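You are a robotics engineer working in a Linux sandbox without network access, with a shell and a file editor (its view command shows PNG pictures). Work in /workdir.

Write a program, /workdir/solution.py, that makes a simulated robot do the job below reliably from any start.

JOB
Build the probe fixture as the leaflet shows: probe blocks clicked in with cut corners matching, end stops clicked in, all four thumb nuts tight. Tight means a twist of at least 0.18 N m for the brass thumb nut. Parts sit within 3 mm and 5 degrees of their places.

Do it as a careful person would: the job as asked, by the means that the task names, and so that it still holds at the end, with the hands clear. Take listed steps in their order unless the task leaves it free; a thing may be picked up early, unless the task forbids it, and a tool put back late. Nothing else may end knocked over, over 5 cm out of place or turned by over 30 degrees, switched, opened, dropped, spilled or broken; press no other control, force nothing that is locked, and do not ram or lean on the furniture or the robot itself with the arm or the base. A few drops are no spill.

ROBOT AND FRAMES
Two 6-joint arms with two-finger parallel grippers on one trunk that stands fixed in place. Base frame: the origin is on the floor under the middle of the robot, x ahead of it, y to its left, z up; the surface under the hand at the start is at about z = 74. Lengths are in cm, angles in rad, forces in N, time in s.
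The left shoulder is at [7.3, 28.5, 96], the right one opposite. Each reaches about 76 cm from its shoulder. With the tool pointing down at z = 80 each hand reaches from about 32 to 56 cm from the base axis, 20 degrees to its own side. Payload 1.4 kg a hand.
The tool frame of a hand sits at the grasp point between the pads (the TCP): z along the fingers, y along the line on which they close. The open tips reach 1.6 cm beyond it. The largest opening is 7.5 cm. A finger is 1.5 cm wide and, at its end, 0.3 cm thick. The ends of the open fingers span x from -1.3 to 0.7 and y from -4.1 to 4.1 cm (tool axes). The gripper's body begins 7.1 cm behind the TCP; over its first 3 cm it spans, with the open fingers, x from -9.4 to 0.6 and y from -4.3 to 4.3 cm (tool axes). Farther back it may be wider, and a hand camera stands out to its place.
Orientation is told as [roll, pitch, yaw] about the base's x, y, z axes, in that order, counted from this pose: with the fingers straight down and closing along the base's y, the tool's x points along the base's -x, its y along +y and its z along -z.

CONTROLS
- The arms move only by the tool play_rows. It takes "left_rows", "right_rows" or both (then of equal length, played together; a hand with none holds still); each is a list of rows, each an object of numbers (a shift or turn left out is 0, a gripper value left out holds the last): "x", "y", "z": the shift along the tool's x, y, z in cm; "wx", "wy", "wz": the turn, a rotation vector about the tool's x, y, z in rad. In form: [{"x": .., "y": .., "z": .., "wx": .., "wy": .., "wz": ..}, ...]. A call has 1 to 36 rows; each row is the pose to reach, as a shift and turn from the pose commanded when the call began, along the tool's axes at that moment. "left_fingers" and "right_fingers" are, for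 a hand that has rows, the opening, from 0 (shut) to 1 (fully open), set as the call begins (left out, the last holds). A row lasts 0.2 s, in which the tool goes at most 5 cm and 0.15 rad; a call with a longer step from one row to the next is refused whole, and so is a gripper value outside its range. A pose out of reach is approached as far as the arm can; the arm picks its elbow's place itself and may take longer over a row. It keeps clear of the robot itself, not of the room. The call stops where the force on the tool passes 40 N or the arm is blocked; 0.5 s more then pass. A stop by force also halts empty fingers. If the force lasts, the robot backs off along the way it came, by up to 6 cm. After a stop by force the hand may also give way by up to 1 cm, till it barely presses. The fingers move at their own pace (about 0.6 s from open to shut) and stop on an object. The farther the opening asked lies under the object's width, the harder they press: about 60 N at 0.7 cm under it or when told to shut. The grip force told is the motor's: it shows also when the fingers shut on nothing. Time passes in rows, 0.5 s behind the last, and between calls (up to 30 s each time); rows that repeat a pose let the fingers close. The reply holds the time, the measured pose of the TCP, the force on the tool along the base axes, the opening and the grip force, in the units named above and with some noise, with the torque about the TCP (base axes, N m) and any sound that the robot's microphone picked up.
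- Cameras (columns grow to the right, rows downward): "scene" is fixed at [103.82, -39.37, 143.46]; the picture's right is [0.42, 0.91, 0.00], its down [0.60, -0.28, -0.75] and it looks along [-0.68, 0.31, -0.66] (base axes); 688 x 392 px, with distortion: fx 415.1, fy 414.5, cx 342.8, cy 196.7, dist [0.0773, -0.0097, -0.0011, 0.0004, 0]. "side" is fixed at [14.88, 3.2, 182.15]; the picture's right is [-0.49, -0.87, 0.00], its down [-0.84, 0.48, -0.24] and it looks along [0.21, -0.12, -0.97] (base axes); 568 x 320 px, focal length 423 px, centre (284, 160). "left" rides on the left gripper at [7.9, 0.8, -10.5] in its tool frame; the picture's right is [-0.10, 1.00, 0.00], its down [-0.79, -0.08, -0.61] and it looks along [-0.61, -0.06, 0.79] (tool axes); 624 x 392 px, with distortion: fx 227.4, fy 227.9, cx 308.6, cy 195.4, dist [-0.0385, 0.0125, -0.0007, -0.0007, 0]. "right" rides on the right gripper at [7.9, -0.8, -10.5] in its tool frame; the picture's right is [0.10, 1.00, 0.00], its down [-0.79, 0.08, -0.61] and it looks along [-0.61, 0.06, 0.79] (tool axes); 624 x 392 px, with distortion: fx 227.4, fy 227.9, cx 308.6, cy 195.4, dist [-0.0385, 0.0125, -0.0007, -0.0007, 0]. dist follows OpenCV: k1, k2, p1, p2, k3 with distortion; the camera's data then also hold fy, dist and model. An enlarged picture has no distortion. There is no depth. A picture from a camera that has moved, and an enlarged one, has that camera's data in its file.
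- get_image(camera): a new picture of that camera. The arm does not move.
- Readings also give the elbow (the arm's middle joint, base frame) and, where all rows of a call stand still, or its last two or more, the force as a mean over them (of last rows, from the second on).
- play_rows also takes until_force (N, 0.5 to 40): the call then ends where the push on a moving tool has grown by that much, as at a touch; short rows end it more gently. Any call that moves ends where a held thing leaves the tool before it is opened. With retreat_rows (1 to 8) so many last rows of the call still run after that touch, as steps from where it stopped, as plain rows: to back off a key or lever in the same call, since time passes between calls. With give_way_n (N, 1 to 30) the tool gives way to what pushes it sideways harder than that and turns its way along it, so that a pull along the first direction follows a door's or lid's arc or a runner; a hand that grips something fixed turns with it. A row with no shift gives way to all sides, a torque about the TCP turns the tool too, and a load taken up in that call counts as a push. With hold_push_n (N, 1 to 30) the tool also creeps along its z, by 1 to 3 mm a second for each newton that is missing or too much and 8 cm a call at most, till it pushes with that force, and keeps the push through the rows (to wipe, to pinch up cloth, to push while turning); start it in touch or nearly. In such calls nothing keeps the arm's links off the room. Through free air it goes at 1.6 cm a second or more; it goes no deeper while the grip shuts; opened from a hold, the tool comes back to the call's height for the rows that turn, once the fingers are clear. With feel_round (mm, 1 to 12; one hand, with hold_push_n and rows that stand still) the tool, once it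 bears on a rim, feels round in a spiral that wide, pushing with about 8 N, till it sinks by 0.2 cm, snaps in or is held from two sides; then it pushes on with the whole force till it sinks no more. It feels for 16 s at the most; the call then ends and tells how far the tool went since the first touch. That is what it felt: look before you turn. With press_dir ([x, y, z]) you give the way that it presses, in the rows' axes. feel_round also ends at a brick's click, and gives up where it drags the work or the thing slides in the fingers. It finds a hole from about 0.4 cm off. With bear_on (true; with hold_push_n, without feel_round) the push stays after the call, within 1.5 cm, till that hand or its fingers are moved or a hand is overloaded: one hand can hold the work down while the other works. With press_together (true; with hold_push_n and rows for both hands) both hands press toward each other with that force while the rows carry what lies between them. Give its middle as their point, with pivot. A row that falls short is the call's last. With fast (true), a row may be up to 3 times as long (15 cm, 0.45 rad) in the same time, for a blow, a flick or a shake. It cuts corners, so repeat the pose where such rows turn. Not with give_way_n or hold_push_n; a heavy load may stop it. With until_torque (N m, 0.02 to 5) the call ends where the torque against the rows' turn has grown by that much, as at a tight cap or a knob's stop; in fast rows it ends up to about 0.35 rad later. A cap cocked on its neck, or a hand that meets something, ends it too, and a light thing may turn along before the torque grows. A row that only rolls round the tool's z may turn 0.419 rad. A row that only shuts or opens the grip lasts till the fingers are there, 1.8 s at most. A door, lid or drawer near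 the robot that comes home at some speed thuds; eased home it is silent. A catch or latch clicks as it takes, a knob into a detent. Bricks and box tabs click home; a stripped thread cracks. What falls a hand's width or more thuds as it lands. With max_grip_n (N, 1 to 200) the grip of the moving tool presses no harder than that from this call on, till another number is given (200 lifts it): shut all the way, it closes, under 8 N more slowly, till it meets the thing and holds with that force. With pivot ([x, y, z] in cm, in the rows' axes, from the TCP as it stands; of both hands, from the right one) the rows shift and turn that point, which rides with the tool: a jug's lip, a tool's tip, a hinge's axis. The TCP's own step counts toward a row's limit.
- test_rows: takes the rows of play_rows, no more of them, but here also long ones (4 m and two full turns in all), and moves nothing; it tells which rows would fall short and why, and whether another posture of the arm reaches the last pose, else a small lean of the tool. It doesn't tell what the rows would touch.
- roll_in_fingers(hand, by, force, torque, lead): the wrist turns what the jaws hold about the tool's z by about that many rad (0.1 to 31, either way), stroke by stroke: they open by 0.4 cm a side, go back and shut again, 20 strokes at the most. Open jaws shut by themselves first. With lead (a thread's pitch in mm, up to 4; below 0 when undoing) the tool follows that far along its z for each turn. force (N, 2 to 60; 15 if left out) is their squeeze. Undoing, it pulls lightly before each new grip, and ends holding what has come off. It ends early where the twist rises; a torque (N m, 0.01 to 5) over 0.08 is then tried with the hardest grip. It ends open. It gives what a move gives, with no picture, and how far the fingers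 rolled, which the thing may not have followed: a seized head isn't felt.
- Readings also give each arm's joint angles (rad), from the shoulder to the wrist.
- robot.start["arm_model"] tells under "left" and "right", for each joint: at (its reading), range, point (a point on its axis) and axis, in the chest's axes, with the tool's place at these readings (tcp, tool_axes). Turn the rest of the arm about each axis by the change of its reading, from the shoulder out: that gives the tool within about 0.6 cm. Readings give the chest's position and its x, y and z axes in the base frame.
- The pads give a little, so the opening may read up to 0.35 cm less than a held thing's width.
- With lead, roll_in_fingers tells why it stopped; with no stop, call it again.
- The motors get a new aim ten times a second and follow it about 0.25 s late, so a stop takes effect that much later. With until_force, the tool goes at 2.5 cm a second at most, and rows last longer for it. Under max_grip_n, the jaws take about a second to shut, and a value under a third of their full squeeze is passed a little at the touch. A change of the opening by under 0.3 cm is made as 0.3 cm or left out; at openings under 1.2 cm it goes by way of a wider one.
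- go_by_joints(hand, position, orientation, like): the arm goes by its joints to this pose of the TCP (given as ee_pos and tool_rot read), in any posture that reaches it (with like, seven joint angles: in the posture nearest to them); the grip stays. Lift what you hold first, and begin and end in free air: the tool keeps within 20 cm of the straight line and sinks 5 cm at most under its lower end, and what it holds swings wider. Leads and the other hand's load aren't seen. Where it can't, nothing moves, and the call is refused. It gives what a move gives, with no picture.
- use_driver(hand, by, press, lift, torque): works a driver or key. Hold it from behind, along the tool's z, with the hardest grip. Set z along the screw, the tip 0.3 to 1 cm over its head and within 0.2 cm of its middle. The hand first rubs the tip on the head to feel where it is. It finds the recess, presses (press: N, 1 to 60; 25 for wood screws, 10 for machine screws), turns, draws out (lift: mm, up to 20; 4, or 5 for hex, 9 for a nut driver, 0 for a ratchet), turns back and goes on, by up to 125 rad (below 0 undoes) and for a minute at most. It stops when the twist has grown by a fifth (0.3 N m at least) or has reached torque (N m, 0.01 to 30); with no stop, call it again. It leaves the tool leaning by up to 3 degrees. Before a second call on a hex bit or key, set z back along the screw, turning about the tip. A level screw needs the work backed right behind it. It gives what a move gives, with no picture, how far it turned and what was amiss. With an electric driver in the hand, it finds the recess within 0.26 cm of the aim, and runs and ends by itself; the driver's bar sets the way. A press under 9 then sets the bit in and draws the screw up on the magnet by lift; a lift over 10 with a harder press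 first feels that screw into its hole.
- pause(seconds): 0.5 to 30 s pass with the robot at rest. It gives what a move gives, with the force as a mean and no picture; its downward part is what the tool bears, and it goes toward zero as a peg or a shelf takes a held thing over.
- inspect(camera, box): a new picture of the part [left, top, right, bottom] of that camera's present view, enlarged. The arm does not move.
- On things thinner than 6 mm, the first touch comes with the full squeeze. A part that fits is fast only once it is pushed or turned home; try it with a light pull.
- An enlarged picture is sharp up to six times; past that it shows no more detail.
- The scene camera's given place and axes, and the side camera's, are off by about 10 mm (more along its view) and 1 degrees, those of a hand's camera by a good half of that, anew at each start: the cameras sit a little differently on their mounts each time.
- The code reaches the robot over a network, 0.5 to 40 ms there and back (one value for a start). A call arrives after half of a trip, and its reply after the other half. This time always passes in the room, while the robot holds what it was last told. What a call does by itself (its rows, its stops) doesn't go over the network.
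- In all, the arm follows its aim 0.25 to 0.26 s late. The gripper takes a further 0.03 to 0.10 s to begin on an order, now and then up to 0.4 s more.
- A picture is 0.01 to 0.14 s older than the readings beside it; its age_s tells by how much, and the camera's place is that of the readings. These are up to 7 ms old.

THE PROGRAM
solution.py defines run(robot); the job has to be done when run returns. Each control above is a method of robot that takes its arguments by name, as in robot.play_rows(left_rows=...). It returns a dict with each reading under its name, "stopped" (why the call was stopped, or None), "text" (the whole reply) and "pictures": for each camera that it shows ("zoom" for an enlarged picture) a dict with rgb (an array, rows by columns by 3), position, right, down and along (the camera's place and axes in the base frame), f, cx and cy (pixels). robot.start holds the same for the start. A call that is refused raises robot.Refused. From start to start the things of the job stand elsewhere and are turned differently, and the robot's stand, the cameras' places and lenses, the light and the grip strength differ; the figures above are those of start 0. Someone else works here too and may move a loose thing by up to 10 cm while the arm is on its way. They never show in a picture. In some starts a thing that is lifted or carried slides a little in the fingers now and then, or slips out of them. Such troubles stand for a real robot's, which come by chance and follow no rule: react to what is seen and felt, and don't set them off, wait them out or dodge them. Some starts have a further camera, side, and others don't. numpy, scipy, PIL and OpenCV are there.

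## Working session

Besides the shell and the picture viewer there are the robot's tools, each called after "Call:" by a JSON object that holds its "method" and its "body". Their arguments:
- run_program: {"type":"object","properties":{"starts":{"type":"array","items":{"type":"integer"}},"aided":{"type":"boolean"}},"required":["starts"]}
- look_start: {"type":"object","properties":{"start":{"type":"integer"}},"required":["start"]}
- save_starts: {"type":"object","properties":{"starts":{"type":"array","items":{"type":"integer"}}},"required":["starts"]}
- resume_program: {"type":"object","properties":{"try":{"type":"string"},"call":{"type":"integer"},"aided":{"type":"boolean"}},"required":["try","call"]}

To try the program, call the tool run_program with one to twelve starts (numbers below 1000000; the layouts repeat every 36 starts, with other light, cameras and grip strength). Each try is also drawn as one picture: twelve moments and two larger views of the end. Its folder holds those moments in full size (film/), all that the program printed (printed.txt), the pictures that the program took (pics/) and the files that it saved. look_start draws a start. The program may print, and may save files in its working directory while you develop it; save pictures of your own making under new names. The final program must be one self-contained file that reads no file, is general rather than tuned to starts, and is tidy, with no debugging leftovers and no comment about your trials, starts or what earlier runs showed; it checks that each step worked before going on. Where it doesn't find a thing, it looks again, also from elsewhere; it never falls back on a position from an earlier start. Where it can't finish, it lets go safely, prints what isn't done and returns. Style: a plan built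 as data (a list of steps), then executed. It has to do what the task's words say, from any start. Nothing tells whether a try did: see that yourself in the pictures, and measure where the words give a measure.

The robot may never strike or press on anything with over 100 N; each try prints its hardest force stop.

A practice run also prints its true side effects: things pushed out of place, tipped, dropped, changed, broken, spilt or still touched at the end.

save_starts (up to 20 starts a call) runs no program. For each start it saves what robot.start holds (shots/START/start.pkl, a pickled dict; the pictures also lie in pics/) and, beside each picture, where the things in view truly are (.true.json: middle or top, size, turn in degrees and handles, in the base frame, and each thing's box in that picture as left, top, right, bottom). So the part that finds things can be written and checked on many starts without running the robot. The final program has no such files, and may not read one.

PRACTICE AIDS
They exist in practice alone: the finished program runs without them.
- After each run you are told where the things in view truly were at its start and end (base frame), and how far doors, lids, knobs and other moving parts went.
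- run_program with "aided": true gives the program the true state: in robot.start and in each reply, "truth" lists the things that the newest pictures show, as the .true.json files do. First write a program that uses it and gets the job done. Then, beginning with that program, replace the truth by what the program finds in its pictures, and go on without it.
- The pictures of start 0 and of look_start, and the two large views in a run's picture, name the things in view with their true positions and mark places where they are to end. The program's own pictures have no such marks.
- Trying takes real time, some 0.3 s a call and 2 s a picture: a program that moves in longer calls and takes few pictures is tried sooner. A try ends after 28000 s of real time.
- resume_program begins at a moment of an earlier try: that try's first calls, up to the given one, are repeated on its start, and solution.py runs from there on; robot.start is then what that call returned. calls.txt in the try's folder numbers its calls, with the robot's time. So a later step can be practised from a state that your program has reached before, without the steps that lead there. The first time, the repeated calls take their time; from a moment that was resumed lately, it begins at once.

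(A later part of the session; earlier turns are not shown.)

```bash
cd /workdir && cat src/j_skills.py
```

```text
# ---------------------------------------------------------------- taking, carrying and fitting parts

PECKS = 0.13 * np.array([(0, 0), (0, 0), (1, 0), (-1, 0), (0, 1), (0, -1), (1.3, 1.3), (-1.3, -1.3), (1.3, -1.3), (-1.3, 1.3),
                         (2.3, 0), (-2.3, 0), (0, 2.3), (0, -2.3)])
THREAD_PITCH, THREAD_LENGTH = 0.125, 0.8
LIGHT_PULL, HARD_GRIP = 4.5, 60     # N
# Twists as they are read, in N m.  The joints' friction adds about 0.1 to the nut's, which has to be 0.18 at least.
SEATING_TWIST, TIGHT_TWIST, FULL_TWIST = 0.28, 0.35, 0.48


def squeezed(kind, hand):
    """A part's pose in the tool's frame once the pads have lined it up."""
    middle, across = apply(hand, kind.middle), hand[1, :3]
    face = unit(across * [1, 1, 0]) if kind.round and abs(across[2]) < 0.7 else np.round(across / np.abs(across).max() * 0.5001)
    R = turn_between(hand[:3, :3] @ face, [0, 1, 0]) @ hand[:3, :3]
    return pose(R, middle * [1, 0, 1] - R @ kind.middle)


def slide_prior(arm):
    """Information on a held part's pose, in its own axes.

    Its distance from the camera hardly shows, so a small part may only slide across the line of sight and downward.
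    """
    across, down = unit(np.cross(apply(arm.hand, arm.held.kind.middle) - arm.model.eye[:3, 3], [0, 1, 0])), arm.tool[2, :3] * [1, 0, 1]
    ways = np.eye(3)[::2] if arm.held.kind is PLATES else unit(across + 3 * (across @ down) * down)[None]
    spread, R = np.diag(np.square([0.03, 0.03, 0.03, 0.005, 0.03, 0.005])), np.kron(np.eye(2), arm.hand[:3, :3])
    spread[:3, :3] += 0.3 ** 2 * ways.T @ ways
    return R.T @ np.linalg.inv(spread) @ R


def check_hold(cell, arm):
    """Makes sure that the arm still has its part, and sees if it has slid.  False if the picture leaves a doubt."""
    part, kind = arm.held, arm.held.kind
    part.T = arm.tool @ arm.hand
    if arm.width < 0.5:
        arm.held = None
        cell.lose(part)
    middle, pic = part.middle, None
    if kind is not PLATES:
        pic = arm.look_at(middle)
        if arm.grip_view and displacement(arm.grip_view, pic, [apply(arm.grip_view.T @ inv(pic.T), solid) for solid in part.placed()]) < 0.08:
            return True
    seen = cell.see(arm, part, slide_prior(arm), 0.8, pic)
    if norm(part.middle - middle) >= kind.blur:
        log("SLID", six(inv(arm.tool) @ part.T @ inv(arm.hand)) * [10, 10, 10, 57, 57, 57])
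        arm.hand, pic = inv(arm.tool) @ part.T, pic and arm.look_at(part.middle)
    part.T, arm.grip_view = arm.tool @ arm.hand, pic
    return seen


def grasp(cell, part, move):
    """Closes the fingers on a part."""
    arm, kind = move.arm, part.kind
    log("pick", part.name, arm.name, f"cost {move.cost:.1f} open {move.opening:.1f} lean {math.degrees(math.acos(-(move.start @ move.hold)[2, 2])):.0f}", "rest", None if move.rest is None else six(move.rest), "askew" * move.askew)
    cell.mishaps.append((arm, move.start @ move.hold))
    cell.go(arm, above(move.start @ move.hold, HOVER), move.opening)
    cell.sight(arm)
    part.T, part.sure = move.start, False
    if not cell.see(arm, part, prior_of(part.T, 0.5, 0.12, 0.01, 0.04), 1.2):
        if kind is PLATES:
            cell.lose(part)
        raise Trouble(f"the {part.name} doesn't lie as it did")
    if norm(part.middle - apply(move.start, kind.middle)) > 1.2:
        raise Trouble(f"the {part.name} has been moved")
    T = part.T @ move.hold
    arm.follow(arm.line(above(T, 3.0)), 0.6)
    for height in (2.0, 1.0, 0.0, 0.0, 0.0):
        miss = arm.step_to(above(T, height))
        if not height and (norm(miss * [1, 1, 0.6]) < 0.12 or miss[2] > 0.7):
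            break
    log("down", miss * 10)
    if norm(miss) > 0.5:
        raise Trouble(f"the fingers didn't get down round the {part.name}")
    hand = inv(arm.tool) @ part.T
    arm.grip(0, max_grip_n=15 if move.askew else kind.grip)
    log("gripped", arm.width, move.width, arm.miss(T) * 10)
    if not (arm.width > 0.8 if move.askew else -0.3 < arm.width - move.width < 0.12):
        arm.grip(move.opening)
        raise Trouble(f"the fingers didn't close on the {part.name} properly")
    hand[:3, 3] = (hand[:3, 3] + (inv(arm.tool) @ part.T)[:3, 3]) / 2
    arm.held, arm.hand, arm.grip_view = part, hand if move.askew else squeezed(kind, hand), None
    cell.forget_views()
    cell.hints = [part.middle]


def pick(cell, part, move):
    grasp(cell, part, move)
    move.arm.rise(HOVER, 0.4)
    if not move.askew and not check_hold(cell, move.arm):
        raise Trouble(f"the {part.name} doesn't sit in the fingers as it should")
    cell.mishaps.pop()


def let_go(arm, room):
    """Opens the fingers by so much and lifts the hand clear."""
    arm.held.T, arm.held = arm.tool @ arm.hand, None
    arm.grip(arm.width + room)
    arm.rise(HOVER + 0.5, 0.5)


def put_down(cell, arm, rest):
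    """Rests the part on the table."""
    part, kind = arm.held, arm.held.kind
    cell.go(arm, above(rest @ inv(arm.hand), HOVER))
    cell.sight(arm)
    if arm.width < 0.5:
        check_hold(cell, arm)
    arm.follow(arm.line(shift(z=0.9) @ rest @ inv(arm.hand)), 0.5)
    arm.step_to(shift(z=-0.25) @ rest @ inv(arm.hand))
    arm.push(0.5)
    let_go(arm, WIDE)
    settled = levelled(rest, resting_side(rest)[0])
    part.T, part.sure = rested(kind, settled[:3, :3], part.middle * [1, 1, 0]), False


def set_aside(cell, arm):
    """Rests the part wherever and however that is easiest."""
    kind = arm.held.kind
    sides = [np.eye(3)] + [R(k * math.pi / 2) for R in (rot_x, rot_y) for k in (1, -1) if kind is not PLATES]
    turns = np.array(ALL_ROUND) @ np.array(sides + [(arm.tool @ arm.hand)[:3, :3]])[:, None]
    rests = rested(kind, turns[:, None], cell.free_spots(arm.held)[:, None])
    tools = rests @ inv(arm.hand)
    costs = rest_costs(arm, tools, cell.others(arm.held)) + 20 * ramp(clearance([], tools, 2.0), 0.2, -1.0) + 2 * (np.arange(len(turns)) > 0)[:, None, None]
    if not np.isfinite(costs).any():
        raise Trouble(f"there is no place to put the {kind.name} down")
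    put_down(cell, arm, rests[np.unravel_index(costs.argmin(), costs.shape)])


def set_down_here(cell, arm):
    """Lowers the part as far as there is room and lets go of it."""
    part, tools = arm.held, pose(p=-np.arange(0, 40, 0.25)[:, None] * UP) @ arm.tool
    free = (clearance(cell.others(part), tools[1:], 2.0, arm.load) > -0.1) & (arm.slack(arm.joints(tools[1:])) > 0.01)
    arm.follow(arm.line(tools[np.cumprod(free).sum()]), 0.35)
    let_go(arm, WIDE)
    part.sure = False


def fetch(cell, kind, goal, sweep):
    """Brings a loose part of a kind into a hand, held so that it can go to the goal.  Returns the arm."""
    def shun(arm, tools):
        blind = cell.trunk.hides(part.middle, (shift(z=HOVER) @ tools @ arm.model.eye)[..., :3, 3], 0.8)
        return 6 * blind + sum(3 * bump(tools[..., :3, 3], T[:3, 3], 1.5)
                               * ramp(np.einsum("...ij,ij", tools[..., :3, :3], T[:3, :3]), 2.6, 3)
                               for who, T in cell.mishaps if who is arm)

    def turn(part):
        away = norm((part.middle - goal[:3, 3])[:2])
        return away > 3, part.failures, not part.sure, away

    for part in sorted(cell.loose(kind), key=turn):
        part.failures += 1
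        for _ in range(7):
            cell.examine(part)
            move = plan_move(cell.arms, part, kind.copies(goal)[:24], sweep, cell.things,
                             [] if kind is PLATES else cell.free_spots(part), shun)
            if not np.isfinite(move.cost):
                log("no grasp", part.name, part.middle)
                break
            pick(cell, part, move)
            if move.rest is None:
                return move.arm
            put_down(cell, move.arm, move.rest)
    raise Trouble(f"no way was found to take the {kind.name} to its place")


def choose_goal(cell, arm, goal):
    """The best of the poses that leave the held part as it is at the goal, and the room to open the fingers there."""
    kind = arm.held.kind
    goals = kind.copies(goal)
    tools = goals @ inv(arm.hand)
    gaps = np.array([clearance(cell.others(arm.held), tools, round(arm.width + more, 1), cap=0.4) for more in (0.0, NARROW, WIDE)])
    costs = reach_costs(arm, tools, cell.others(arm.held), 0.015) + 10 * ramp(gaps[1], 0.4, -0.6) + 0.2 * np.nan_to_num(np.abs(arm.joints(tools) - arm.q).max(-1))
    best = costs.argmin()
    log("goal", round(costs[best], 1), gaps[:, best], f"lean {math.degrees(math.acos(-tools[best, 2, 2])):.0f} slack {arm.slack(arm.joints(tools[best])):.2f}")
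    if not np.isfinite(costs[best]) or gaps[0, best] < -0.25:
        raise Trouble(f"the {kind.name} can't be fitted the way it is held")
    return goals[best], WIDE if gaps[2, best] > 0.3 else NARROW if gaps[1, best] > 0.05 else 0.45


def offset(arm, goal):
    """The held part's shift from the goal."""
    return (arm.tool @ arm.hand)[:3, 3] - goal[:3, 3]


def touch_down(cell, arm, goal, mouth, nudge, force):
    """Lines the held part up just over the mouth of its place, so high above the goal, and lowers it onto that."""
    def over(height):
        return shift(*nudge, mouth + height) @ goal @ inv(arm.hand)

    arm.follow(arm.line(over(1.6)), 0.5)
    arm.relax()
    arm.step_to(over(1.0), arm.hand[:3, 3])
    cell.sight(arm)
    check_hold(cell, arm)
    for _ in range(3):
        if norm(arm.step_to(over(0.45), arm.hand[:3, 3])[:2]) < 0.12:
            break
    log("above", six(inv(goal) @ arm.tool @ arm.hand)[3:] * 57, offset(arm, goal) * 10)
    arm.step_to(over(-0.35), arm.hand[:3, 3])
    arm.push(force)
    log("touched", nudge * 10, offset(arm, goal) * 10)


def carry(cell, arm, goal, mouth):
    """Takes the held part to high over the goal and looks at both."""
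    cell.go(arm, shift(z=max(HOVER, mouth + 1.8)) @ goal @ inv(arm.hand))
    cell.sight(arm)
    if not check_hold(cell, arm):
        raise Trouble(f"the {arm.held.name} doesn't sit in the fingers as it should")


def enter(cell, arm, goal, mouth):
    """Feeds the held part into the mouth of its socket, trying all round.  Returns whether it went in."""
    for nudge in PECKS:
        touch_down(cell, arm, goal, mouth, nudge, 3.5)
        if mouth - 0.2 < offset(arm, goal)[2] < mouth:
            arm.push(8, 8, 3.5)
            log("shoved", offset(arm, goal) * 10)
        if arm.latched or offset(arm, goal)[2] < mouth - 0.22:
            return True
        arm.push(0)
    return False


def feel_round(arm, goal, middle, force):
    """Slides the held part in a spiral over what it rests on.  Returns its sideways shift once it drops, if it does."""
    height = offset(arm, goal)[2]
    for turns in np.linspace(0.3, 4.8, 72).reshape(9, -1):
        spiral = pose(p=rot_z(2 * math.pi * turns)[:, :, 0] * 0.16 * turns[:, None] + [*middle, height - 0.1])
        arm.follow(arm.joints(spiral @ goal @ inv(arm.hand)), 0.05, force)
        log("spiral", round(turns[-1], 1), offset(arm, goal) * 10)
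        if offset(arm, goal)[2] < height - 0.25:
            return offset(arm, goal)[:2]
    return None


def feed(arm, goal, nudge):
    """Lowers the held part in short steps, so that it presses little, as far as it goes.  Returns its height then."""
    before, height = np.inf, offset(arm, goal)[2]
    while height > 0.15 and before - height > 0.2:
        arm.step_to(shift(*nudge, max(height - 0.8, -0.15)) @ goal @ inv(arm.hand), arm.hand[:3, 3])
        before, height = height, offset(arm, goal)[2]
        log("lowered", offset(arm, goal) * 10)
    return height


def work_down(arm, goal, mouth, nudge, force):
    """Works the held part over the tops and the shoulders of the posts.  Returns whether it got well onto them."""
    for _ in range(4):
        if nudge is None or feed(arm, goal, nudge) < mouth / 6:
            break
        nudge = feel_round(arm, goal, nudge, force)
    return offset(arm, goal)[2] < mouth / 2


def holds_fast(arm):
    """Whether what the fingers hold resists a light pull, which would lift a free hand by as much as the joints give."""
    start, give = arm.tool[2, 3], (arm.model.tool(arm.q + arm.bearing(arm.q, -LIGHT_PULL)) - arm.model.tool(arm.q))[2, 3]
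    arm.push(-LIGHT_PULL)
    risen = arm.tool[2, 3] - start
    log("pull", "give", round(give, 2), round(risen, 2))
    arm.push(0)
    return risen < 0.22 * give


def confirm(cell, arm, part, goal, upward, needed=1):
    """Takes a part that has been let go as fitted once so many looks, each from another side, show it at the goal."""
    point, ways = apply(goal, part.kind.middle), []
    while needed:
        if len(ways) == 4:
            part.sure = False
            raise Trouble(f"the {part.name} doesn't sit in its place")
        part.T = goal
        if ways:
            arm = cell.look_from(point, part, (0.55, 0.95), lambda way: 3 * np.min([norm(way - w) for w in ways], 0).clip(0, 0.7))
        else:
            cell.sight(arm)
        ways.append(unit(arm.camera[:3, 3] - point))
        found = cell.see(arm, part, prior_of(goal, 0.3, 0.25, 0.03, 0.05), 0.6)
        away = part.T[:3, 3] - goal[:3, 3]
        needed -= bool(found and norm(away[:2]) < 0.4 and abs(away[2]) < upward and tilt_of(inv(goal) @ part.T) < 5 * DEG)
    part.fixed, cell.hints = True, []


def press(arm):
    """Pushes the held part down harder and harder till it clicks."""
    for force in (10, 17, 23, 28, 33, 38):
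        if not arm.latched:
            arm.push(force, force, 3.5)
            log("press", force, arm.tool[:3, 3], arm.force)
    for ease in (1.5, 0.5):
        arm.push(ease)


def click_in(cell, kind, goal):
    """Sets a block or an end stop into its socket and presses it home."""
    arm = fetch(cell, kind, goal, 0)
    part, mouth = arm.held, 0.6
    goal, room = choose_goal(cell, arm, goal)
    carry(cell, arm, goal, mouth)
    arm.latched = False
    if not enter(cell, arm, goal, mouth):
        part.refusals += 1
        part.keyed = part.refusals % 2 == 0     # its cut corners are looked at again; the next time it is just turned round
        if part.keyed:
            arm.hand, arm.grip_view = arm.hand @ pose(rot_z(math.pi)), None
        raise Trouble(f"the {kind.name} doesn't go into its socket")
    for tries_left in (2, 1, 0):
        press(arm)
        if not arm.latched and not tries_left:
            arm.latched = holds_fast(arm)
            if not arm.latched:
                raise Trouble(f"the {kind.name} didn't click in")
        let_go(arm, room)
        if arm.latched:
            break
        part.T = shift(z=0.15) @ goal
        move = plan_press(cell.arms, part, cell.others(part))
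        arm, room = move.arm, move.opening - move.width
        arm.latched = False
        grasp(cell, part, move)
    confirm(cell, arm, part, goal, 0.35)
    part.T, part.marks = goal, [(BLOCK[1], kind.colour, {})] * (kind in BLOCKS)


def slip_over(cell, kind, goal):
    """Lowers a spring over its post, or the plate over all four."""
    fall = 1.5 * (kind is SPRINGS)      # a spring slides down the last of its post by itself
    arm = fetch(cell, kind, shift(z=fall) @ goal, 0)
    goal, room = choose_goal(cell, arm, shift(z=fall) @ goal)
    part, mouth = arm.held, POST_TOP - goal[2, 3]
    carry(cell, arm, goal, mouth)
    for nudge in PECKS[1:6]:
        touch_down(cell, arm, goal, mouth, nudge, 1.0 + kind.weight)
        if work_down(arm, goal, mouth, nudge, max(2.0, 1.0 + kind.weight)):
            break
        arm.push(0)
    else:
        raise Trouble(f"the {kind.name} doesn't go over the posts")
    arm.push(kind.weight)
    let_go(arm, room)
    if kind is SPRINGS:
        confirm(cell, arm, part, shift(z=-fall) @ goal, 0.5, 2)
        part.T = shift(z=-fall) @ goal
    else:
        confirm(cell, arm, part, goal, 0.3)


def widest_arc(cell, arm, nut, holds, place):
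    """The hold that lets the arm turn a nut the farthest in one stroke, and the nut's poses along that stroke."""
    poses = pose(rot_z(-np.arange(48) * 7.5 * DEG), place)
    tools = poses @ holds[:, None]
    good = (arm.slack(arm.joints(tools)) > 0.08) & (arm.slack(arm.joints(shift(z=HOVER) @ tools)) > 0.02)
    if good.any():
        good[good] = clearance(cell.others(nut), tools[good], 3.8, cap=0.5) > 0.3
    runs = np.cumprod([np.roll(good, -k, 1) for k in range(36)], 0).sum(0)
    worth = runs * (1 - 0.8 * np.arccos(np.clip(-tools[..., 2, 2], -1, 1)) ** 2)
    k, first = np.unravel_index(worth.argmax(), worth.shape)
    return holds[k], poses[(first + np.arange(runs[k, first])) % len(poses)]


def progress(arm, way):
    """The index of the posture of a way that the arm is nearest to."""
    return int(norm(way - arm.q).argmin())


def on_post(nut, goal):
    return norm((nut.T - goal)[:2, 3]) < 0.5 and nut.T[2, 2] > 0.98 and goal[2, 3] - 0.5 < nut.T[2, 3] < POST_TOP + 0.4


def start_nut(cell, goal):
    """Sets a nut on its post and turns it till the thread has caught.  Returns the nut."""
    arm = fetch(cell, NUTS, goal, 5)
    nut, mouth = arm.held, THREAD_LENGTH + 0.1
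    poses = shift(z=-THREAD_LENGTH) @ widest_arc(cell, arm, nut, inv(arm.hand)[None], goal[:3, 3] + THREAD_LENGTH * UP)[1]
    log("arc", len(poses))
    if len(poses) < 5:
        raise Trouble("the nut can't be turned the way it is held")
    poses = poses[max(len(poses) - 20, 0) // 2:][:20]
    carry(cell, arm, poses[0], mouth)
    for nudge in PECKS[:6]:
        touch_down(cell, arm, poses[0], mouth, nudge, 2.5)
        height = offset(arm, goal)[2]
        arm.follow(arm.joints(shift(z=height) @ poses @ inv(arm.hand)), push=2.5)
        log("first stroke", offset(arm, goal) * 10)
        arm.push(0)
        if holds_fast(arm):
            let_go(arm, NARROW + 0.5)
            nut.T, nut.sure = shift(z=THREAD_LENGTH - 0.05) @ goal, True
            return nut
        arm.follow(arm.joints(shift(z=mouth + 0.8) @ poses[::-1] @ inv(arm.hand)))
    raise Trouble("the nut doesn't catch on its thread")


def retake(arm, nut, way, start, squeeze):
    """Brings the open fingers back along the way of a stroke to its start, and closes them on the nut."""
    if progress(arm, way):
        arm.follow(way[progress(arm, way)::-1], 2.0, fast=True)
    arm.relax()
    for _ in range(2):
        if norm(arm.miss(start) * [1, 1, 0.5]) > 0.12:
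            arm.step_to(start)
    arm.grip(0, max_grip_n=squeeze)
    if arm.width < 2.0:
        nut.sure = False
        raise Trouble("the nut is not on its post")
    arm.push(0)


def cinch(arm, post):
    """Turns the nut in the fingers on in small steps, feeling its twist after each.  Returns the highest twist."""
    start, twists_felt = arm.tool, [0.0]
    while len(twists_felt) < 9 and twists_felt[-1] < FULL_TWIST:
        arm.strain([arm.joints(about(post, rot_z(-0.07 * len(twists_felt))) @ start)], 2)
        twists_felt.append(arm.torque[2] + np.cross(arm.tool[:3, 3] - post, arm.force)[2] / 100)
    log("cinch", np.array(twists_felt), arm.reply[arm.name + "_gripper_force"])
    arm.push(0)
    return max(twists_felt)


def run_down(cell, nut, goal):
    """Spins a nut that sits on its thread down, stroke by stroke, and tightens it with a hard grip."""
    holds = Holds.of(NUTS)
    holds = holds.tools[np.abs(holds.pitches) < 50 * DEG, 0]
    options = [(arm, *widest_arc(cell, arm, nut, holds, goal[:3, 3])) for arm in cell.arms]
    arm, hold, poses = max(options, key=lambda option: len(option[2]) * (1.4 if option[0] in cell.out else 1))
    if len(poses) < 6:
        raise Trouble("the nut can't be reached for turning")
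    log("run down", arm.name, len(poses), f"lean {math.degrees(math.acos(-hold[2, 2])):.0f}")
    opening, advance = 3.8, THREAD_PITCH * (len(poses) - 1) / len(PITCHES)
    cell.go(arm, shift(z=HOVER) @ poses[0] @ hold, opening)
    cell.sight(arm)
    if not cell.see(arm, nut, prior_of(nut.T, 0.1, 0.3, 0.03, 0.01), 0.6) or not on_post(nut, goal):
        nut.sure = False
        raise Trouble("the nut is not on its post")
    height = np.clip(nut.T[2, 3] - goal[2, 3], 0, THREAD_LENGTH)
    arm.follow(arm.line(shift(z=height) @ poses[0] @ hold), 0.5)
    for _ in range(int((height + 0.35) / advance) + 4):
        start, way = shift(z=height) @ poses[0] @ hold, arm.joints(shift(z=height) @ poses @ hold)
        retake(arm, nut, way, start, NUTS.grip)
        stopped = arm.follow(way, until_torque=SEATING_TWIST)
        log("stroke", round(height, 2), stopped and stopped[:50], progress(arm, way), arm.miss(shift(z=height) @ poses[progress(arm, way)] @ hold) * 10)
        height = max(height - advance * progress(arm, way) / (len(way) - 1), 0)
        arm.grip(opening)
        if stopped or not height:
            retake(arm, nut, way, start, HARD_GRIP)
            twist = cinch(arm, goal[:3, 3])
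            arm.grip(opening)
            if twist > TIGHT_TWIST:
                arm.rise(HOVER)
                confirm(cell, arm, nut, goal, 0.4)
                return
    raise Trouble("the nut doesn't get tight")


def screw_on(cell, kind, goal):
    """Starts a nut on its post, unless one is there already, and tightens it."""
    for nut in [nut for nut in cell.parts(kind) if on_post(nut, goal)]:
        cell.examine(nut)
    nut = next((nut for nut in cell.parts(kind) if on_post(nut, goal)), None) or start_nut(cell, goal)
    run_down(cell, nut, goal)
    nut.T = goal
```

```bash
cd /workdir && cat src/h_cell.py; cat exp/dev.py exp/dev2.py exp/att.py exp/full.py
```

```text
# ---------------------------------------------------------------- the cell: both arms and all that is known

CLUTTER = 3.3   # the height of loose parts
TABLE = np.stack(np.meshgrid(np.arange(-23, 28, 2.0), np.arange(-63, 54, 2.0), [1.0]), -1).reshape(-1, 3)
FINE_TABLE = np.stack(np.meshgrid(np.arange(-24, 29, 0.4), np.arange(-64, 54, 0.4), [0.0]), -1)[:, :, 0]
TILE = np.array([0.6, 0.37])    # half the size of a survey picture, in focal lengths


def bump(points, middle, spread):
    return np.exp(-0.5 * (norm(points[..., :2] - np.asarray(middle)[:2]) / spread) ** 2)


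def mistaken(found, known):
    """Whether what was taken for a part is just a known part, or a piece of the plate."""
    if not (isinstance(found, Part) and isinstance(known, Part)):
        return False
    return known.distance(found.middle) < 0.25 if known.kind is PLATES else norm(found.middle - known.middle) < 1.2


class Cell:
    def __init__(self, robot):
        self.rng = np.random.default_rng(0)
        pics = [Picture(straightened(data), camera_pose(data)) for data in robot.start["pictures"].values()]
        board = spot(pics, "board", TABLE_HEIGHT + BOARD_TOP, BOARD_PATTERN, (48, 4), (18, 18), SMALL_TURNS[3:-3])
        from_base = inv(shift(z=TABLE_HEIGHT) @ board)
        self.arms = [Arm(robot, name, from_base) for name in ("left", "right")]
        self.out = list(self.arms)
        self.base = Thing("base", BASE, np.eye(4), marks=BASE_MARKS, fixed=True)
        self.leaflet = Thing("leaflet", [box(8, 50, 0, 31, (4, 0))], pose(rot_y(LEAFLET_LEAN), (11.5, 0, 0)), False)
        self.clutter = Thing("clutter", [box(60, 130, 0, CLUTTER)], np.eye(4), False)
        self.trunk = Thing("trunk", [box(34, 89, 70, 86.5)], from_base, False)
        self.things = [self.base, self.leaflet, self.trunk,
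                       Thing("surroundings", [box(20, 140, 0, 16, (40, 0)), box(90, 10, 0, 80, (0, -72))], np.eye(4), False)]
        self.forget_views()
        self.hints, self.mishaps = [], []

    def forget_views(self):
        self.wides, self.views, self.seen = [], [], np.zeros(len(TABLE))

    def parts(self, kind):
        return [thing for thing in self.things if isinstance(thing, Part) and thing.kind is kind]

    def missing(self, kinds):
        return [kind for kind in kinds if len(self.parts(kind)) < kind.count]

    def others(self, part):
        return [thing for thing in self.things if thing is not part]

    def named(self, name):
        return next((thing for thing in self.things if thing.name == name), None)

    # ---- moving about

    def bring_out(self, arm):
        for other in [other for other in self.out if other is not arm]:
            self.park(other)
        self.out = [arm]

    def go(self, arm, T, opening=None):
        """Takes an arm over the loose parts to a pose, with the other arm out of its way."""
        self.bring_out(arm)
        arm.correction = np.eye(4)
        way = route(arm, self.others(arm.held) + [self.clutter], T, round(min(opening or arm.width, MAX_OPENING), 1), arm.load)
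        if arm.follow(way, 1.0 if arm.held is None else 0.75, opening=opening):
            raise Trouble(f"the {arm.name} arm was stopped on its way")
        if not norm((inv(arm.read) @ arm.aim)[:3, 3]) < 0.7:
            log("RESYNC", six(inv(arm.read) @ arm.aim))
        arm.relax()

    def go_to_best(self, options):
        """Takes an open hand to the best pose that it can get to.  The options hold a worth, an arm and a pose."""
        for option in sorted(options, key=lambda option: -option[0]):
            try:
                self.go(option[1], option[2], MAX_OPENING)
                return option
            except Trouble:
                continue
        raise Trouble("there is no place to look from")

    def park(self, arm):
        T = arm.model.mount @ pose(tool_turn(-arm.side * 0.45, 0.2), (28, -arm.side * 12, 100 - arm.root[2, 3]))
        arm.correction = np.eye(4)
        arm.follow(route(arm, self.things + [self.clutter], T, round(arm.width, 1)))
        arm.relax()
        self.out.remove(arm)

    def free_spots(self, part):
        """A few places on the table, at several distances from the arms, where a part can be rested."""
        points = TABLE * [1, 1, 0.3]
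        room = np.min([thing.distance(points) - (0 if thing.name in GROUNDS or isinstance(thing, Part) else 9)
                       for thing in self.others(part)] + [points[:, 0] + 24], 0) - norm(part.kind.corners[:, :2]).max()
        away = np.array([norm((points - arm.model.mount[:3, 3])[:, :2]) for arm in self.arms])
        costs = np.array([np.abs(away[k] - far) for k in (0, 1) for far in (32, 44)] + [np.abs(away.max(0) - far) for far in (36, 46)])
        costs = costs + 0.05 * norm(points - part.middle) + 2 * np.maximum(6 - room, 0) + np.where(room > 2, 0, np.inf)
        return np.unique(points[costs.argmin(1)[np.isfinite(costs.min(1))]] * [1, 1, 0], axis=0)

    # ---- knowing where the arm and the parts are

    def calibrate(self, arm):
        """Lets an arm learn its camera's place from its fingers, and its joints' errors from the board."""
        self.bring_out(arm)
        self.wides += calibrate(arm, self.things + [self.clutter], self.rng, 8)[:4]
        for turn in (0.0, 0.5, -0.5, 1.0):
            with contextlib.suppress(Trouble):
                self.go(arm, arm.model.mount @ pose(tool_turn(turn), (36, -arm.side * 8, 86 - arm.root[2, 3])))
            for opening in (MAX_OPENING, 2.4):
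                arm.grip(opening, 2)
                sight_fingers(arm)
            arm.grip(MAX_OPENING)
            if len(arm.model.fingers) >= 2:
                return
        raise Trouble(f"the {arm.name} fingers could not be seen")

    def sight(self, arm):
        """Corrects the arm's pose by the fixed things that its camera shows.  Returns the picture."""
        pic = arm.look()
        if arm.held:
            arm.held.T = arm.tool @ arm.hand
        marked = [thing for thing in self.things if thing.fixed and thing.marks]
        locate(arm, pic, marked, self.things)
        pics_out([pic], "sight", [apply(t.T, m[0]) for t in marked for m in t.marks])
        arm.correction = pic.T @ inv(arm.model.tool(arm.q) @ arm.model.eye)
        if arm.held:
            arm.held.T = arm.tool @ arm.hand
        return pic

    def see(self, arm, part, prior, reach, pic=None):
        """Refits a part's pose, within `reach` of where it is taken to be, in a picture.  False if it isn't there."""
        before = part.T
        if part.kind is PLATES:
            pic = arm.look()
            T, fit = refit(part, [pic], self.things, prior, reach / 2)
            found, fill = fit.matched > 0.55 and fit.count > 60, 1
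        else:
            pic = pic or arm.look_at(part.middle)
            T, fit, fill = track(part.kind, pic, part.T, self.others(part), prior, reach)
            needed = (0.4, 0.2 * (part.kind is not SPRINGS)) if part is arm.held else (0.5, 0.2 if part.kind is SPRINGS else 0.3)
            found = fill > needed[0] and fit.matched >= needed[1]
        log("see", part.name, six(inv(before) @ T) * [10, 10, 10, 57, 57, 57], f"m {fit.matched:.2f} n {fit.count} fill {fill:.2f}")
        pics_out([pic], f"see {fit.matched:.2f} {fill:.2f}", [apply(T, s) for s in part.solids])
        if found:
            part.T = T
        return found

    def look_from(self, point, part, steepness, merit):
        """Takes a camera to a free place, near a point, whose direction has the best merit.  Returns the arm."""
        options, probes = [], point + box(1.6, 1.6, -0.5, -0.5)[:4]
        for arm in self.arms:
            tools, q = viewpoints(arm, self.things + [self.clutter], point, 16, 25, self.rng, 1.5, lean=0.6, steepness=steepness)
            if len(tools):
                eyes = (tools @ arm.model.eye)[:, :3, 3]
                hidden = np.any([[thing.hides(probe, eyes) for probe in probes] for thing in self.others(part) if thing.solid], 0)
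                worth = merit(unit(eyes - point)) - 3 * hidden.mean(0) - 3 * self.trunk.hides(point, eyes, 0.8) \
                    - 0.25 * np.abs(q - arm.q).max(-1) - (arm not in self.out)
                options += [(worth[k], arm, tools[k]) for k in np.argsort(-worth)[:3]]
        arm = self.go_to_best(options)[1]
        self.sight(arm)
        return arm

    def close_look(self, kinds, point, part=None):
        """Looks at a point from two sides.  Returns the part that is there, if there is one of these kinds."""
        pics, ways = [], [UP]
        for steepness in ((0.7, 0.95), (0.55, 0.9)):
            arm = self.look_from(point, part, steepness, lambda way: 3 * np.minimum(norm(way - ways[-1]), 0.5 * len(ways)))
            pics.append(arm.look_at(point, 9))
            ways.append(unit(arm.camera[:3, 3] - point))
        return self.newcomer(identify(kinds, pics, point, self.others(part), 0.28 if SPRINGS in kinds else 0.36), part)

    def newcomer(self, found, sought=None):
        """A part that has been found, unless it is a known one other than the one sought."""
        return found if found and not any(mistaken(found, other) for other in self.others(sought)) else None

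    def examine(self, part):
        """Makes sure of how a loose part lies, and of a block's cut corners."""
        if part.kind is PLATES:
            return
        if not part.sure:
            found = self.close_look(next(kinds for kinds in LOOKS if part.kind in kinds), part.middle, part)
            if not found or found.kind is not part.kind:
                self.lose(part, found)
            if part.keyed:
                found.T = min((found.T, found.T @ pose(rot_z(math.pi))), key=lambda T: -T[:3, 0] @ part.T[:3, 0])
            part.T, part.sure = found.T, True
        if part.kind in BLOCKS and not part.keyed:
            self.read_key(part)

    def read_key(self, part):
        """Turns a block's pose so that its x points to the cut corners."""
        tray, evidence, ways = self.named("tray"), 0.0, [UP]
        pocket = apply(inv(tray.T), part.T[:3, 3]) if tray else np.zeros(3)
        if min(norm(pocket - [8.25, y, 0.8]) for y in TRAY_COLUMNS) < 0.6:
            evidence = part.T[:3, 0] @ tray.T[:3, 0]
        upright = part.T[2, 2] > 0.7
        while abs(evidence) < 0.55 and len(ways) < 5:
            def merit(way):
                local = way @ part.T[:3, :3]
                return 2 * np.abs(local[:, 0] * local[:, 1]) - 6 * np.abs(local[:, 2] - 0.3 * upright) \
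                    + np.min([norm(way - w) for w in ways], 0)

            arm = self.look_from(part.middle, part, (0.3, 0.75 if upright else 1), merit)
            ways.append(unit(arm.camera[:3, 3] - part.middle))
            more = key_evidence(part, arm.look_at(part.middle), self.others(part))
            if more is None:
                self.lose(part)
            evidence += more
            log("key", part.name, ways[-1] @ part.T[:3, :3], round(evidence, 2))
        part.T, part.keyed = part.T @ pose(rot_z(math.pi * (evidence < 0))), True
        log("keyed", part.name, round(yaw_of(part.T) / DEG), part.T[2, :3])

    # ---- searching the table

    def in_view(self, cameras, aims):
        """Which places of the table pictures around these aims would show from these camera poses."""
        c, aims = apply(inv(cameras), TABLE), (inv(cameras) @ np.r_[aims, 1])[..., None, :3]
        xy = c[..., :2] / np.maximum(c[..., 2:], 1.0)
        middle = np.maximum(aims[..., :2] / aims[..., 2:], [-9, TILE[1] - 0.84])
        way = cameras[..., None, :3, 3] - TABLE
        shown = (np.abs(xy - middle) < TILE * 0.88).all(-1) & (xy[..., 1] < -0.13) & (unit(way)[..., 2] > 0.62) & (norm(way) < 44)
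        for k, thing in itertools.product(np.ndindex(cameras.shape[:-2]), (self.leaflet, self.trunk)):
            if thing.solid:
                shown[k][shown[k]] = ~thing.hides(cameras[k][:3, 3], TABLE[shown[k]], 1.0)
        return shown

    def scan(self, likely):
        """Takes a wide and a near view of as many likely places of the table, not seen so far, as it can."""
        wanted, options = likely * 0.3 ** self.seen * ((TABLE[:, 0] < 14) | (np.abs(TABLE[:, 1]) > 18)), []
        for aim in TABLE[self.rng.choice(len(TABLE), 8, p=wanted ** 2 / (wanted ** 2).sum())]:
            for arm in (arm for arm in self.arms if aim[1] * arm.side < 12):
                tools, q = viewpoints(arm, self.things + [self.clutter], aim, 27, 36, self.rng, band=(-0.55, -0.4))
                if len(tools):
                    effort = 5 + np.abs(q[:50] - arm.q).max(-1) + 4 * (arm not in self.out)
                    worth = self.in_view(tools[:50] @ arm.model.eye, aim) @ wanted / effort
                    options.append((worth.max(), arm, tools[worth.argmax()], aim))
        if not options:
            return
        _, arm, _, aim = self.go_to_best(options)
        self.wides.append(self.sight(arm))
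        self.seen += self.in_view(arm.camera, aim)
        c = apply(inv(arm.camera), aim)
        self.views.append(arm.look(apply(arm.camera, 30 * box(*2 * TILE, 1, 1, c[:2] / c[2])), 0))
        pics_out(self.views[-1:], "scan")

    def find_flat(self, thing, height, pattern, middle, span, yaws):
        """Adds a thing that lies flat on the table, if the wide views show it."""
        thing.T = spot(self.wides, "dark", height, pattern, middle, span, yaws)
        thing.T, fit = refit(thing, self.wides, self.things + [thing], prior_of(thing.T, 1.0, 0.005, 0.0003, 0.1), 0.5)
        if fit.matched > 0.5 and fit.count > 150:
            self.things = [other for other in self.things if not mistaken(other, thing)] + [thing]

    def likeliest(self, kinds):
        """The place where the near views best show these kinds' colours with nothing known to account for it."""
        grid = FINE_TABLE + 1.2 * UP
        for thing in (thing for thing in self.things if thing.name in GROUNDS):
            corner = thing.solids[0].max(0)
            over = (np.abs(apply(inv(thing.T), FINE_TABLE)[..., :2]) < corner[:2]).all(-1)
            grid[over, 2] = np.maximum(grid[over, 2], thing.T[2, 3] + corner[2] + 1.2)
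        total, count = np.zeros((2,) + grid.shape[:2], np.float32)
        for pic in self.views:
            uv, grow = pic.project(grid), 0.35 * pic.f / pic.T[2, 3]
            value = np.max([pic.channel(kind.colour.replace("wire", "distant wire")) * (1 - decoys(pic, kind, self.things, grow))
                            for kind in kinds], 0) * (1 - pic.explained)
            seen = pic.inside(uv, 4) & (sample(pic.hidden, uv) == 0) & (pic.depth(grid) > 4) & ~self.trunk.hides(pic.T[:3, 3], grid)
            total, count = total + sample(value, uv) * seen, count + seen
        near = np.min([norm((grid - arm.model.mount[:3, 3])[..., :2]) for arm in self.arms], 0) < 74
        heat = near * cv2.blur(total, (5, 5)) / (cv2.blur(count, (5, 5)) + 0.3)
        log("heat", kinds[0].name, round(float(heat.max()), 2), grid[np.unravel_index(heat.argmax(), heat.shape)])
        return grid[np.unravel_index(heat.argmax(), heat.shape)] if heat.max() > 0.3 else None

    def gather(self):
        """Adds the things that the views show and that aren't known yet."""
        if not self.named("tray"):
            self.find_flat(Thing("tray", TRAY, marks=TRAY_MARKS, fixed=True), TRAY_TOP, TRAY_PATTERN, (0, -28), (12, 12), SMALL_TURNS)
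        if self.missing([PLATES]):
            self.find_flat(Part(PLATES.name, PLATE, marks=PLATE_MARKS, kind=PLATES), PLATE_TOP, PLATE_PATTERN,
                           (-2, 32), (20, 20), np.arange(0, 180, 5) * DEG)
        for kinds in LOOKS:
            for _ in range(14):
                point = self.likeliest(kinds) if self.missing(kinds) else None
                if point is None:
                    break
                pics = [pic for pic in self.views if pic.inside(pic.project(point), 2 * pic.f / pic.T[2, 3])
                        and not sample(pic.hidden, pic.project(point[None]))[0] and not self.trunk.hides(pic.T[:3, 3], point, 0.8)]
                pics = [pic.closeup(point, 8) for pic in sorted(pics, key=lambda pic: norm(pic.T[:3, 3] - point))[:2]]
                part = self.newcomer(pics and identify(kinds, pics, point, self.things, 0.5))
                with contextlib.suppress(Trouble):
                    part = part or self.close_look(kinds, point)
                if part:
                    self.things.append(part)
                for pic in self.views:
                    pic.paint([point + box(1.6, 1.6, -0.6, 0.6)] + (part.placed() if part else []), 0.35 * pic.f / pic.T[2, 3], pic.explained)

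    def search(self, kinds, scans):
        """Looks over the table, first around the hints, till no part of these kinds is missing."""
        x, y = TABLE[:, 0], TABLE[:, 1]
        likely = 0.05 + ((y > -54) & (y < 16)) * any(kind is not PLATES for kind in kinds) \
            + 0.7 * ((y > 20) & (y < 44) & (np.abs(x) < 14)) * (PLATES in kinds) + sum(6 * bump(TABLE, hint, 6) for hint in self.hints)
        for _ in range(scans):
            if not self.missing(kinds):
                self.hints = []
                return
            self.scan(likely)
            if self.leaflet.solid:
                self.gather()

    def survey(self):
        """Calibrates both arms, then finds the leaflet's stand, the tray and all the parts."""
        left, right = self.arms
        self.calibrate(left)
        right.model.told_mount = left.model.mount @ inv(left.root) @ right.root
        right.model.learn()
        self.calibrate(right)
        boards = [arm.root @ inv(arm.model.mount) for arm in self.arms]
        place = np.mean([T[:3, 3] for T in boards + 2 * [inv(self.trunk.T)]], 0)
        self.trunk.T, self.trunk.solid = inv(pose(rot_z(np.mean([yaw_of(T) for T in boards])), place)), True
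        kinds = BLOCKS + [SPRINGS, NUTS, STOPS, PLATES]
        self.search(kinds, 8)
        self.leaflet.solids, self.leaflet.T, self.leaflet.solid = [LEAFLET], find_leaflet(self.wides), True
        log("leaflet", self.leaflet.T[:3, 3], yaw_of(self.leaflet.T) / DEG)
        self.gather()
        self.search(kinds, 14)

    def lose(self, part, found=None):
        """Gives up what is known of a part, so that it is sought again."""
        self.things = self.others(part) + [found] * (found is not None)
        self.hints.append(part.middle)
        self.forget_views()
        raise Trouble(f"the {part.name} is not where it was")

    def loose(self, kind):
        """The parts of a kind that are still to be fitted; sought if one is lost or no known one promises to be taken."""
        if all(part.fixed or part.failures > 2 for part in self.parts(kind)):
            self.search([kind], 16)
        elif self.hints:
            self.search([kind], 3)
        parts = [part for part in self.parts(kind) if not part.fixed]
        if not parts:
            raise Trouble(f"no {kind.name} was found")
        return parts


import pickle, time, os, sys, traceback
np.set_printoptions(precision=2, suppress=True, linewidth=200)
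_LOG = open('log.txt', 'a', buffering=1)
class Rec:
    """records calls for offline replay"""
    def __init__(s, robot):
        s._r = robot; s.start = robot.start; s.Refused = robot.Refused; s.n = 0; s.t = robot.start.get('t', 0)
        s._f = open('rec.pkl', 'wb'); s._dump(('start', {}, robot.start)); s.npic = 0
    def _dump(s, item):
        name, kw, r = item
        if isinstance(r, dict):
            r = dict(r); r['pictures'] = {k: {**v, 'rgb': cv2.imencode('.png', v['rgb'])[1]} for k, v in (r.get('pictures') or {}).items()}
        pickle.dump((name, kw, r), s._f); s._f.flush()
    def __getattr__(s, name):
        def call(**kw):
            s.n += 1
            try: r = getattr(s._r, name)(**kw)
            except s.Refused as e:
                s._dump((name, kw, str(e))); raise
            s._dump((name, kw, r)); s.t = r.get('t', s.t)
            return r
        return call
_ROBOT = [None]
def log(*a):
    r = _ROBOT[0]
    print(f'[{r.n} {r.t:.0f}s]' if r else '', *a, file=_LOG)
def dev(robot):
    _ROBOT[0] = robot if 'npic' in vars(robot) else Rec(robot)
    return _ROBOT[0]
def keep(name, obj):
    pickle.dump(obj, open(name + '.pkl', 'wb'))
def packpic(p, **kw):
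    return dict(rgb=p.rgb, f=p.f, cx=p.centre[0] + .5, cy=p.centre[1] + .5, T=p.T, **kw)
def _kinds(): return BLOCKS + [SPRINGS, NUTS, STOPS]
def snap(state, tag):
    class P(pickle.Pickler):
        def persistent_id(s, o):
            if isinstance(o, Rec): return 'robot'
            if isinstance(o, Kind): return 'kind:' + o.name
            if isinstance(o, type) and globals().get(o.__name__) is o: return 'class:' + o.__name__
    P(open(f'snap_{tag}.pkl', 'wb')).dump(state)
    log('SNAP', tag, 'call', _ROBOT[0].n)
def restore(robot, path):
    class U(pickle.Unpickler):
        def persistent_load(s, p):
            if p == 'robot': return robot
            return next(k for k in _kinds() if k.name == p[5:]) if p.startswith('kind:') else globals()[p[6:]]
    return U(open('/workdir/runs/' + path, 'rb')).load()

def _kinds(): return BLOCKS + [SPRINGS, NUTS, STOPS, PLATES]
_NP = [0]
import resource
def pics_out(pics, tag, solids=()):
    if not _ROBOT[0]: return
    for pic in pics:
        im = pic.rgb.copy()
        for so in solids:
            so = so[pic.depth(so) > 1]
            if len(so) > 2: cv2.polylines(im, [cv2.convexHull((np.clip(pic.project(so), -3000, 3000) * 16).astype(np.int32))], True, (255, 0, 255), 1, cv2.LINE_AA, 4)
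        t = f'{_ROBOT[0].n} {tag}'
        cv2.putText(im, t, (4, 16), 0, .45, (0, 0, 0), 3); cv2.putText(im, t, (4, 16), 0, .45, (255, 255, 0), 1)
        _NP[0] += 1; cv2.imwrite(f'v{_ROBOT[0].n:04d}_{_NP[0]:04d}.jpg', im[..., ::-1])
def checkpoint(cell, k):
    snap(cell, str(k))
    log('CPU', round(time.process_time()), 'wall', round(time.time() - _T0), 'MB', resource.getrusage(0).ru_maxrss // 1024)
    if k >= STOP_AT: raise SystemExit0()
class SystemExit0(Exception): pass
_T0 = time.time()
STOP_AT = 99
ATTEMPTS = 8

_run0 = run
def run(robot):
    robot = dev(robot)
    try: _run0(robot)
    except SystemExit0: pass
    except Exception: print(traceback.format_exc()[-1200:]); log(traceback.format_exc())
```

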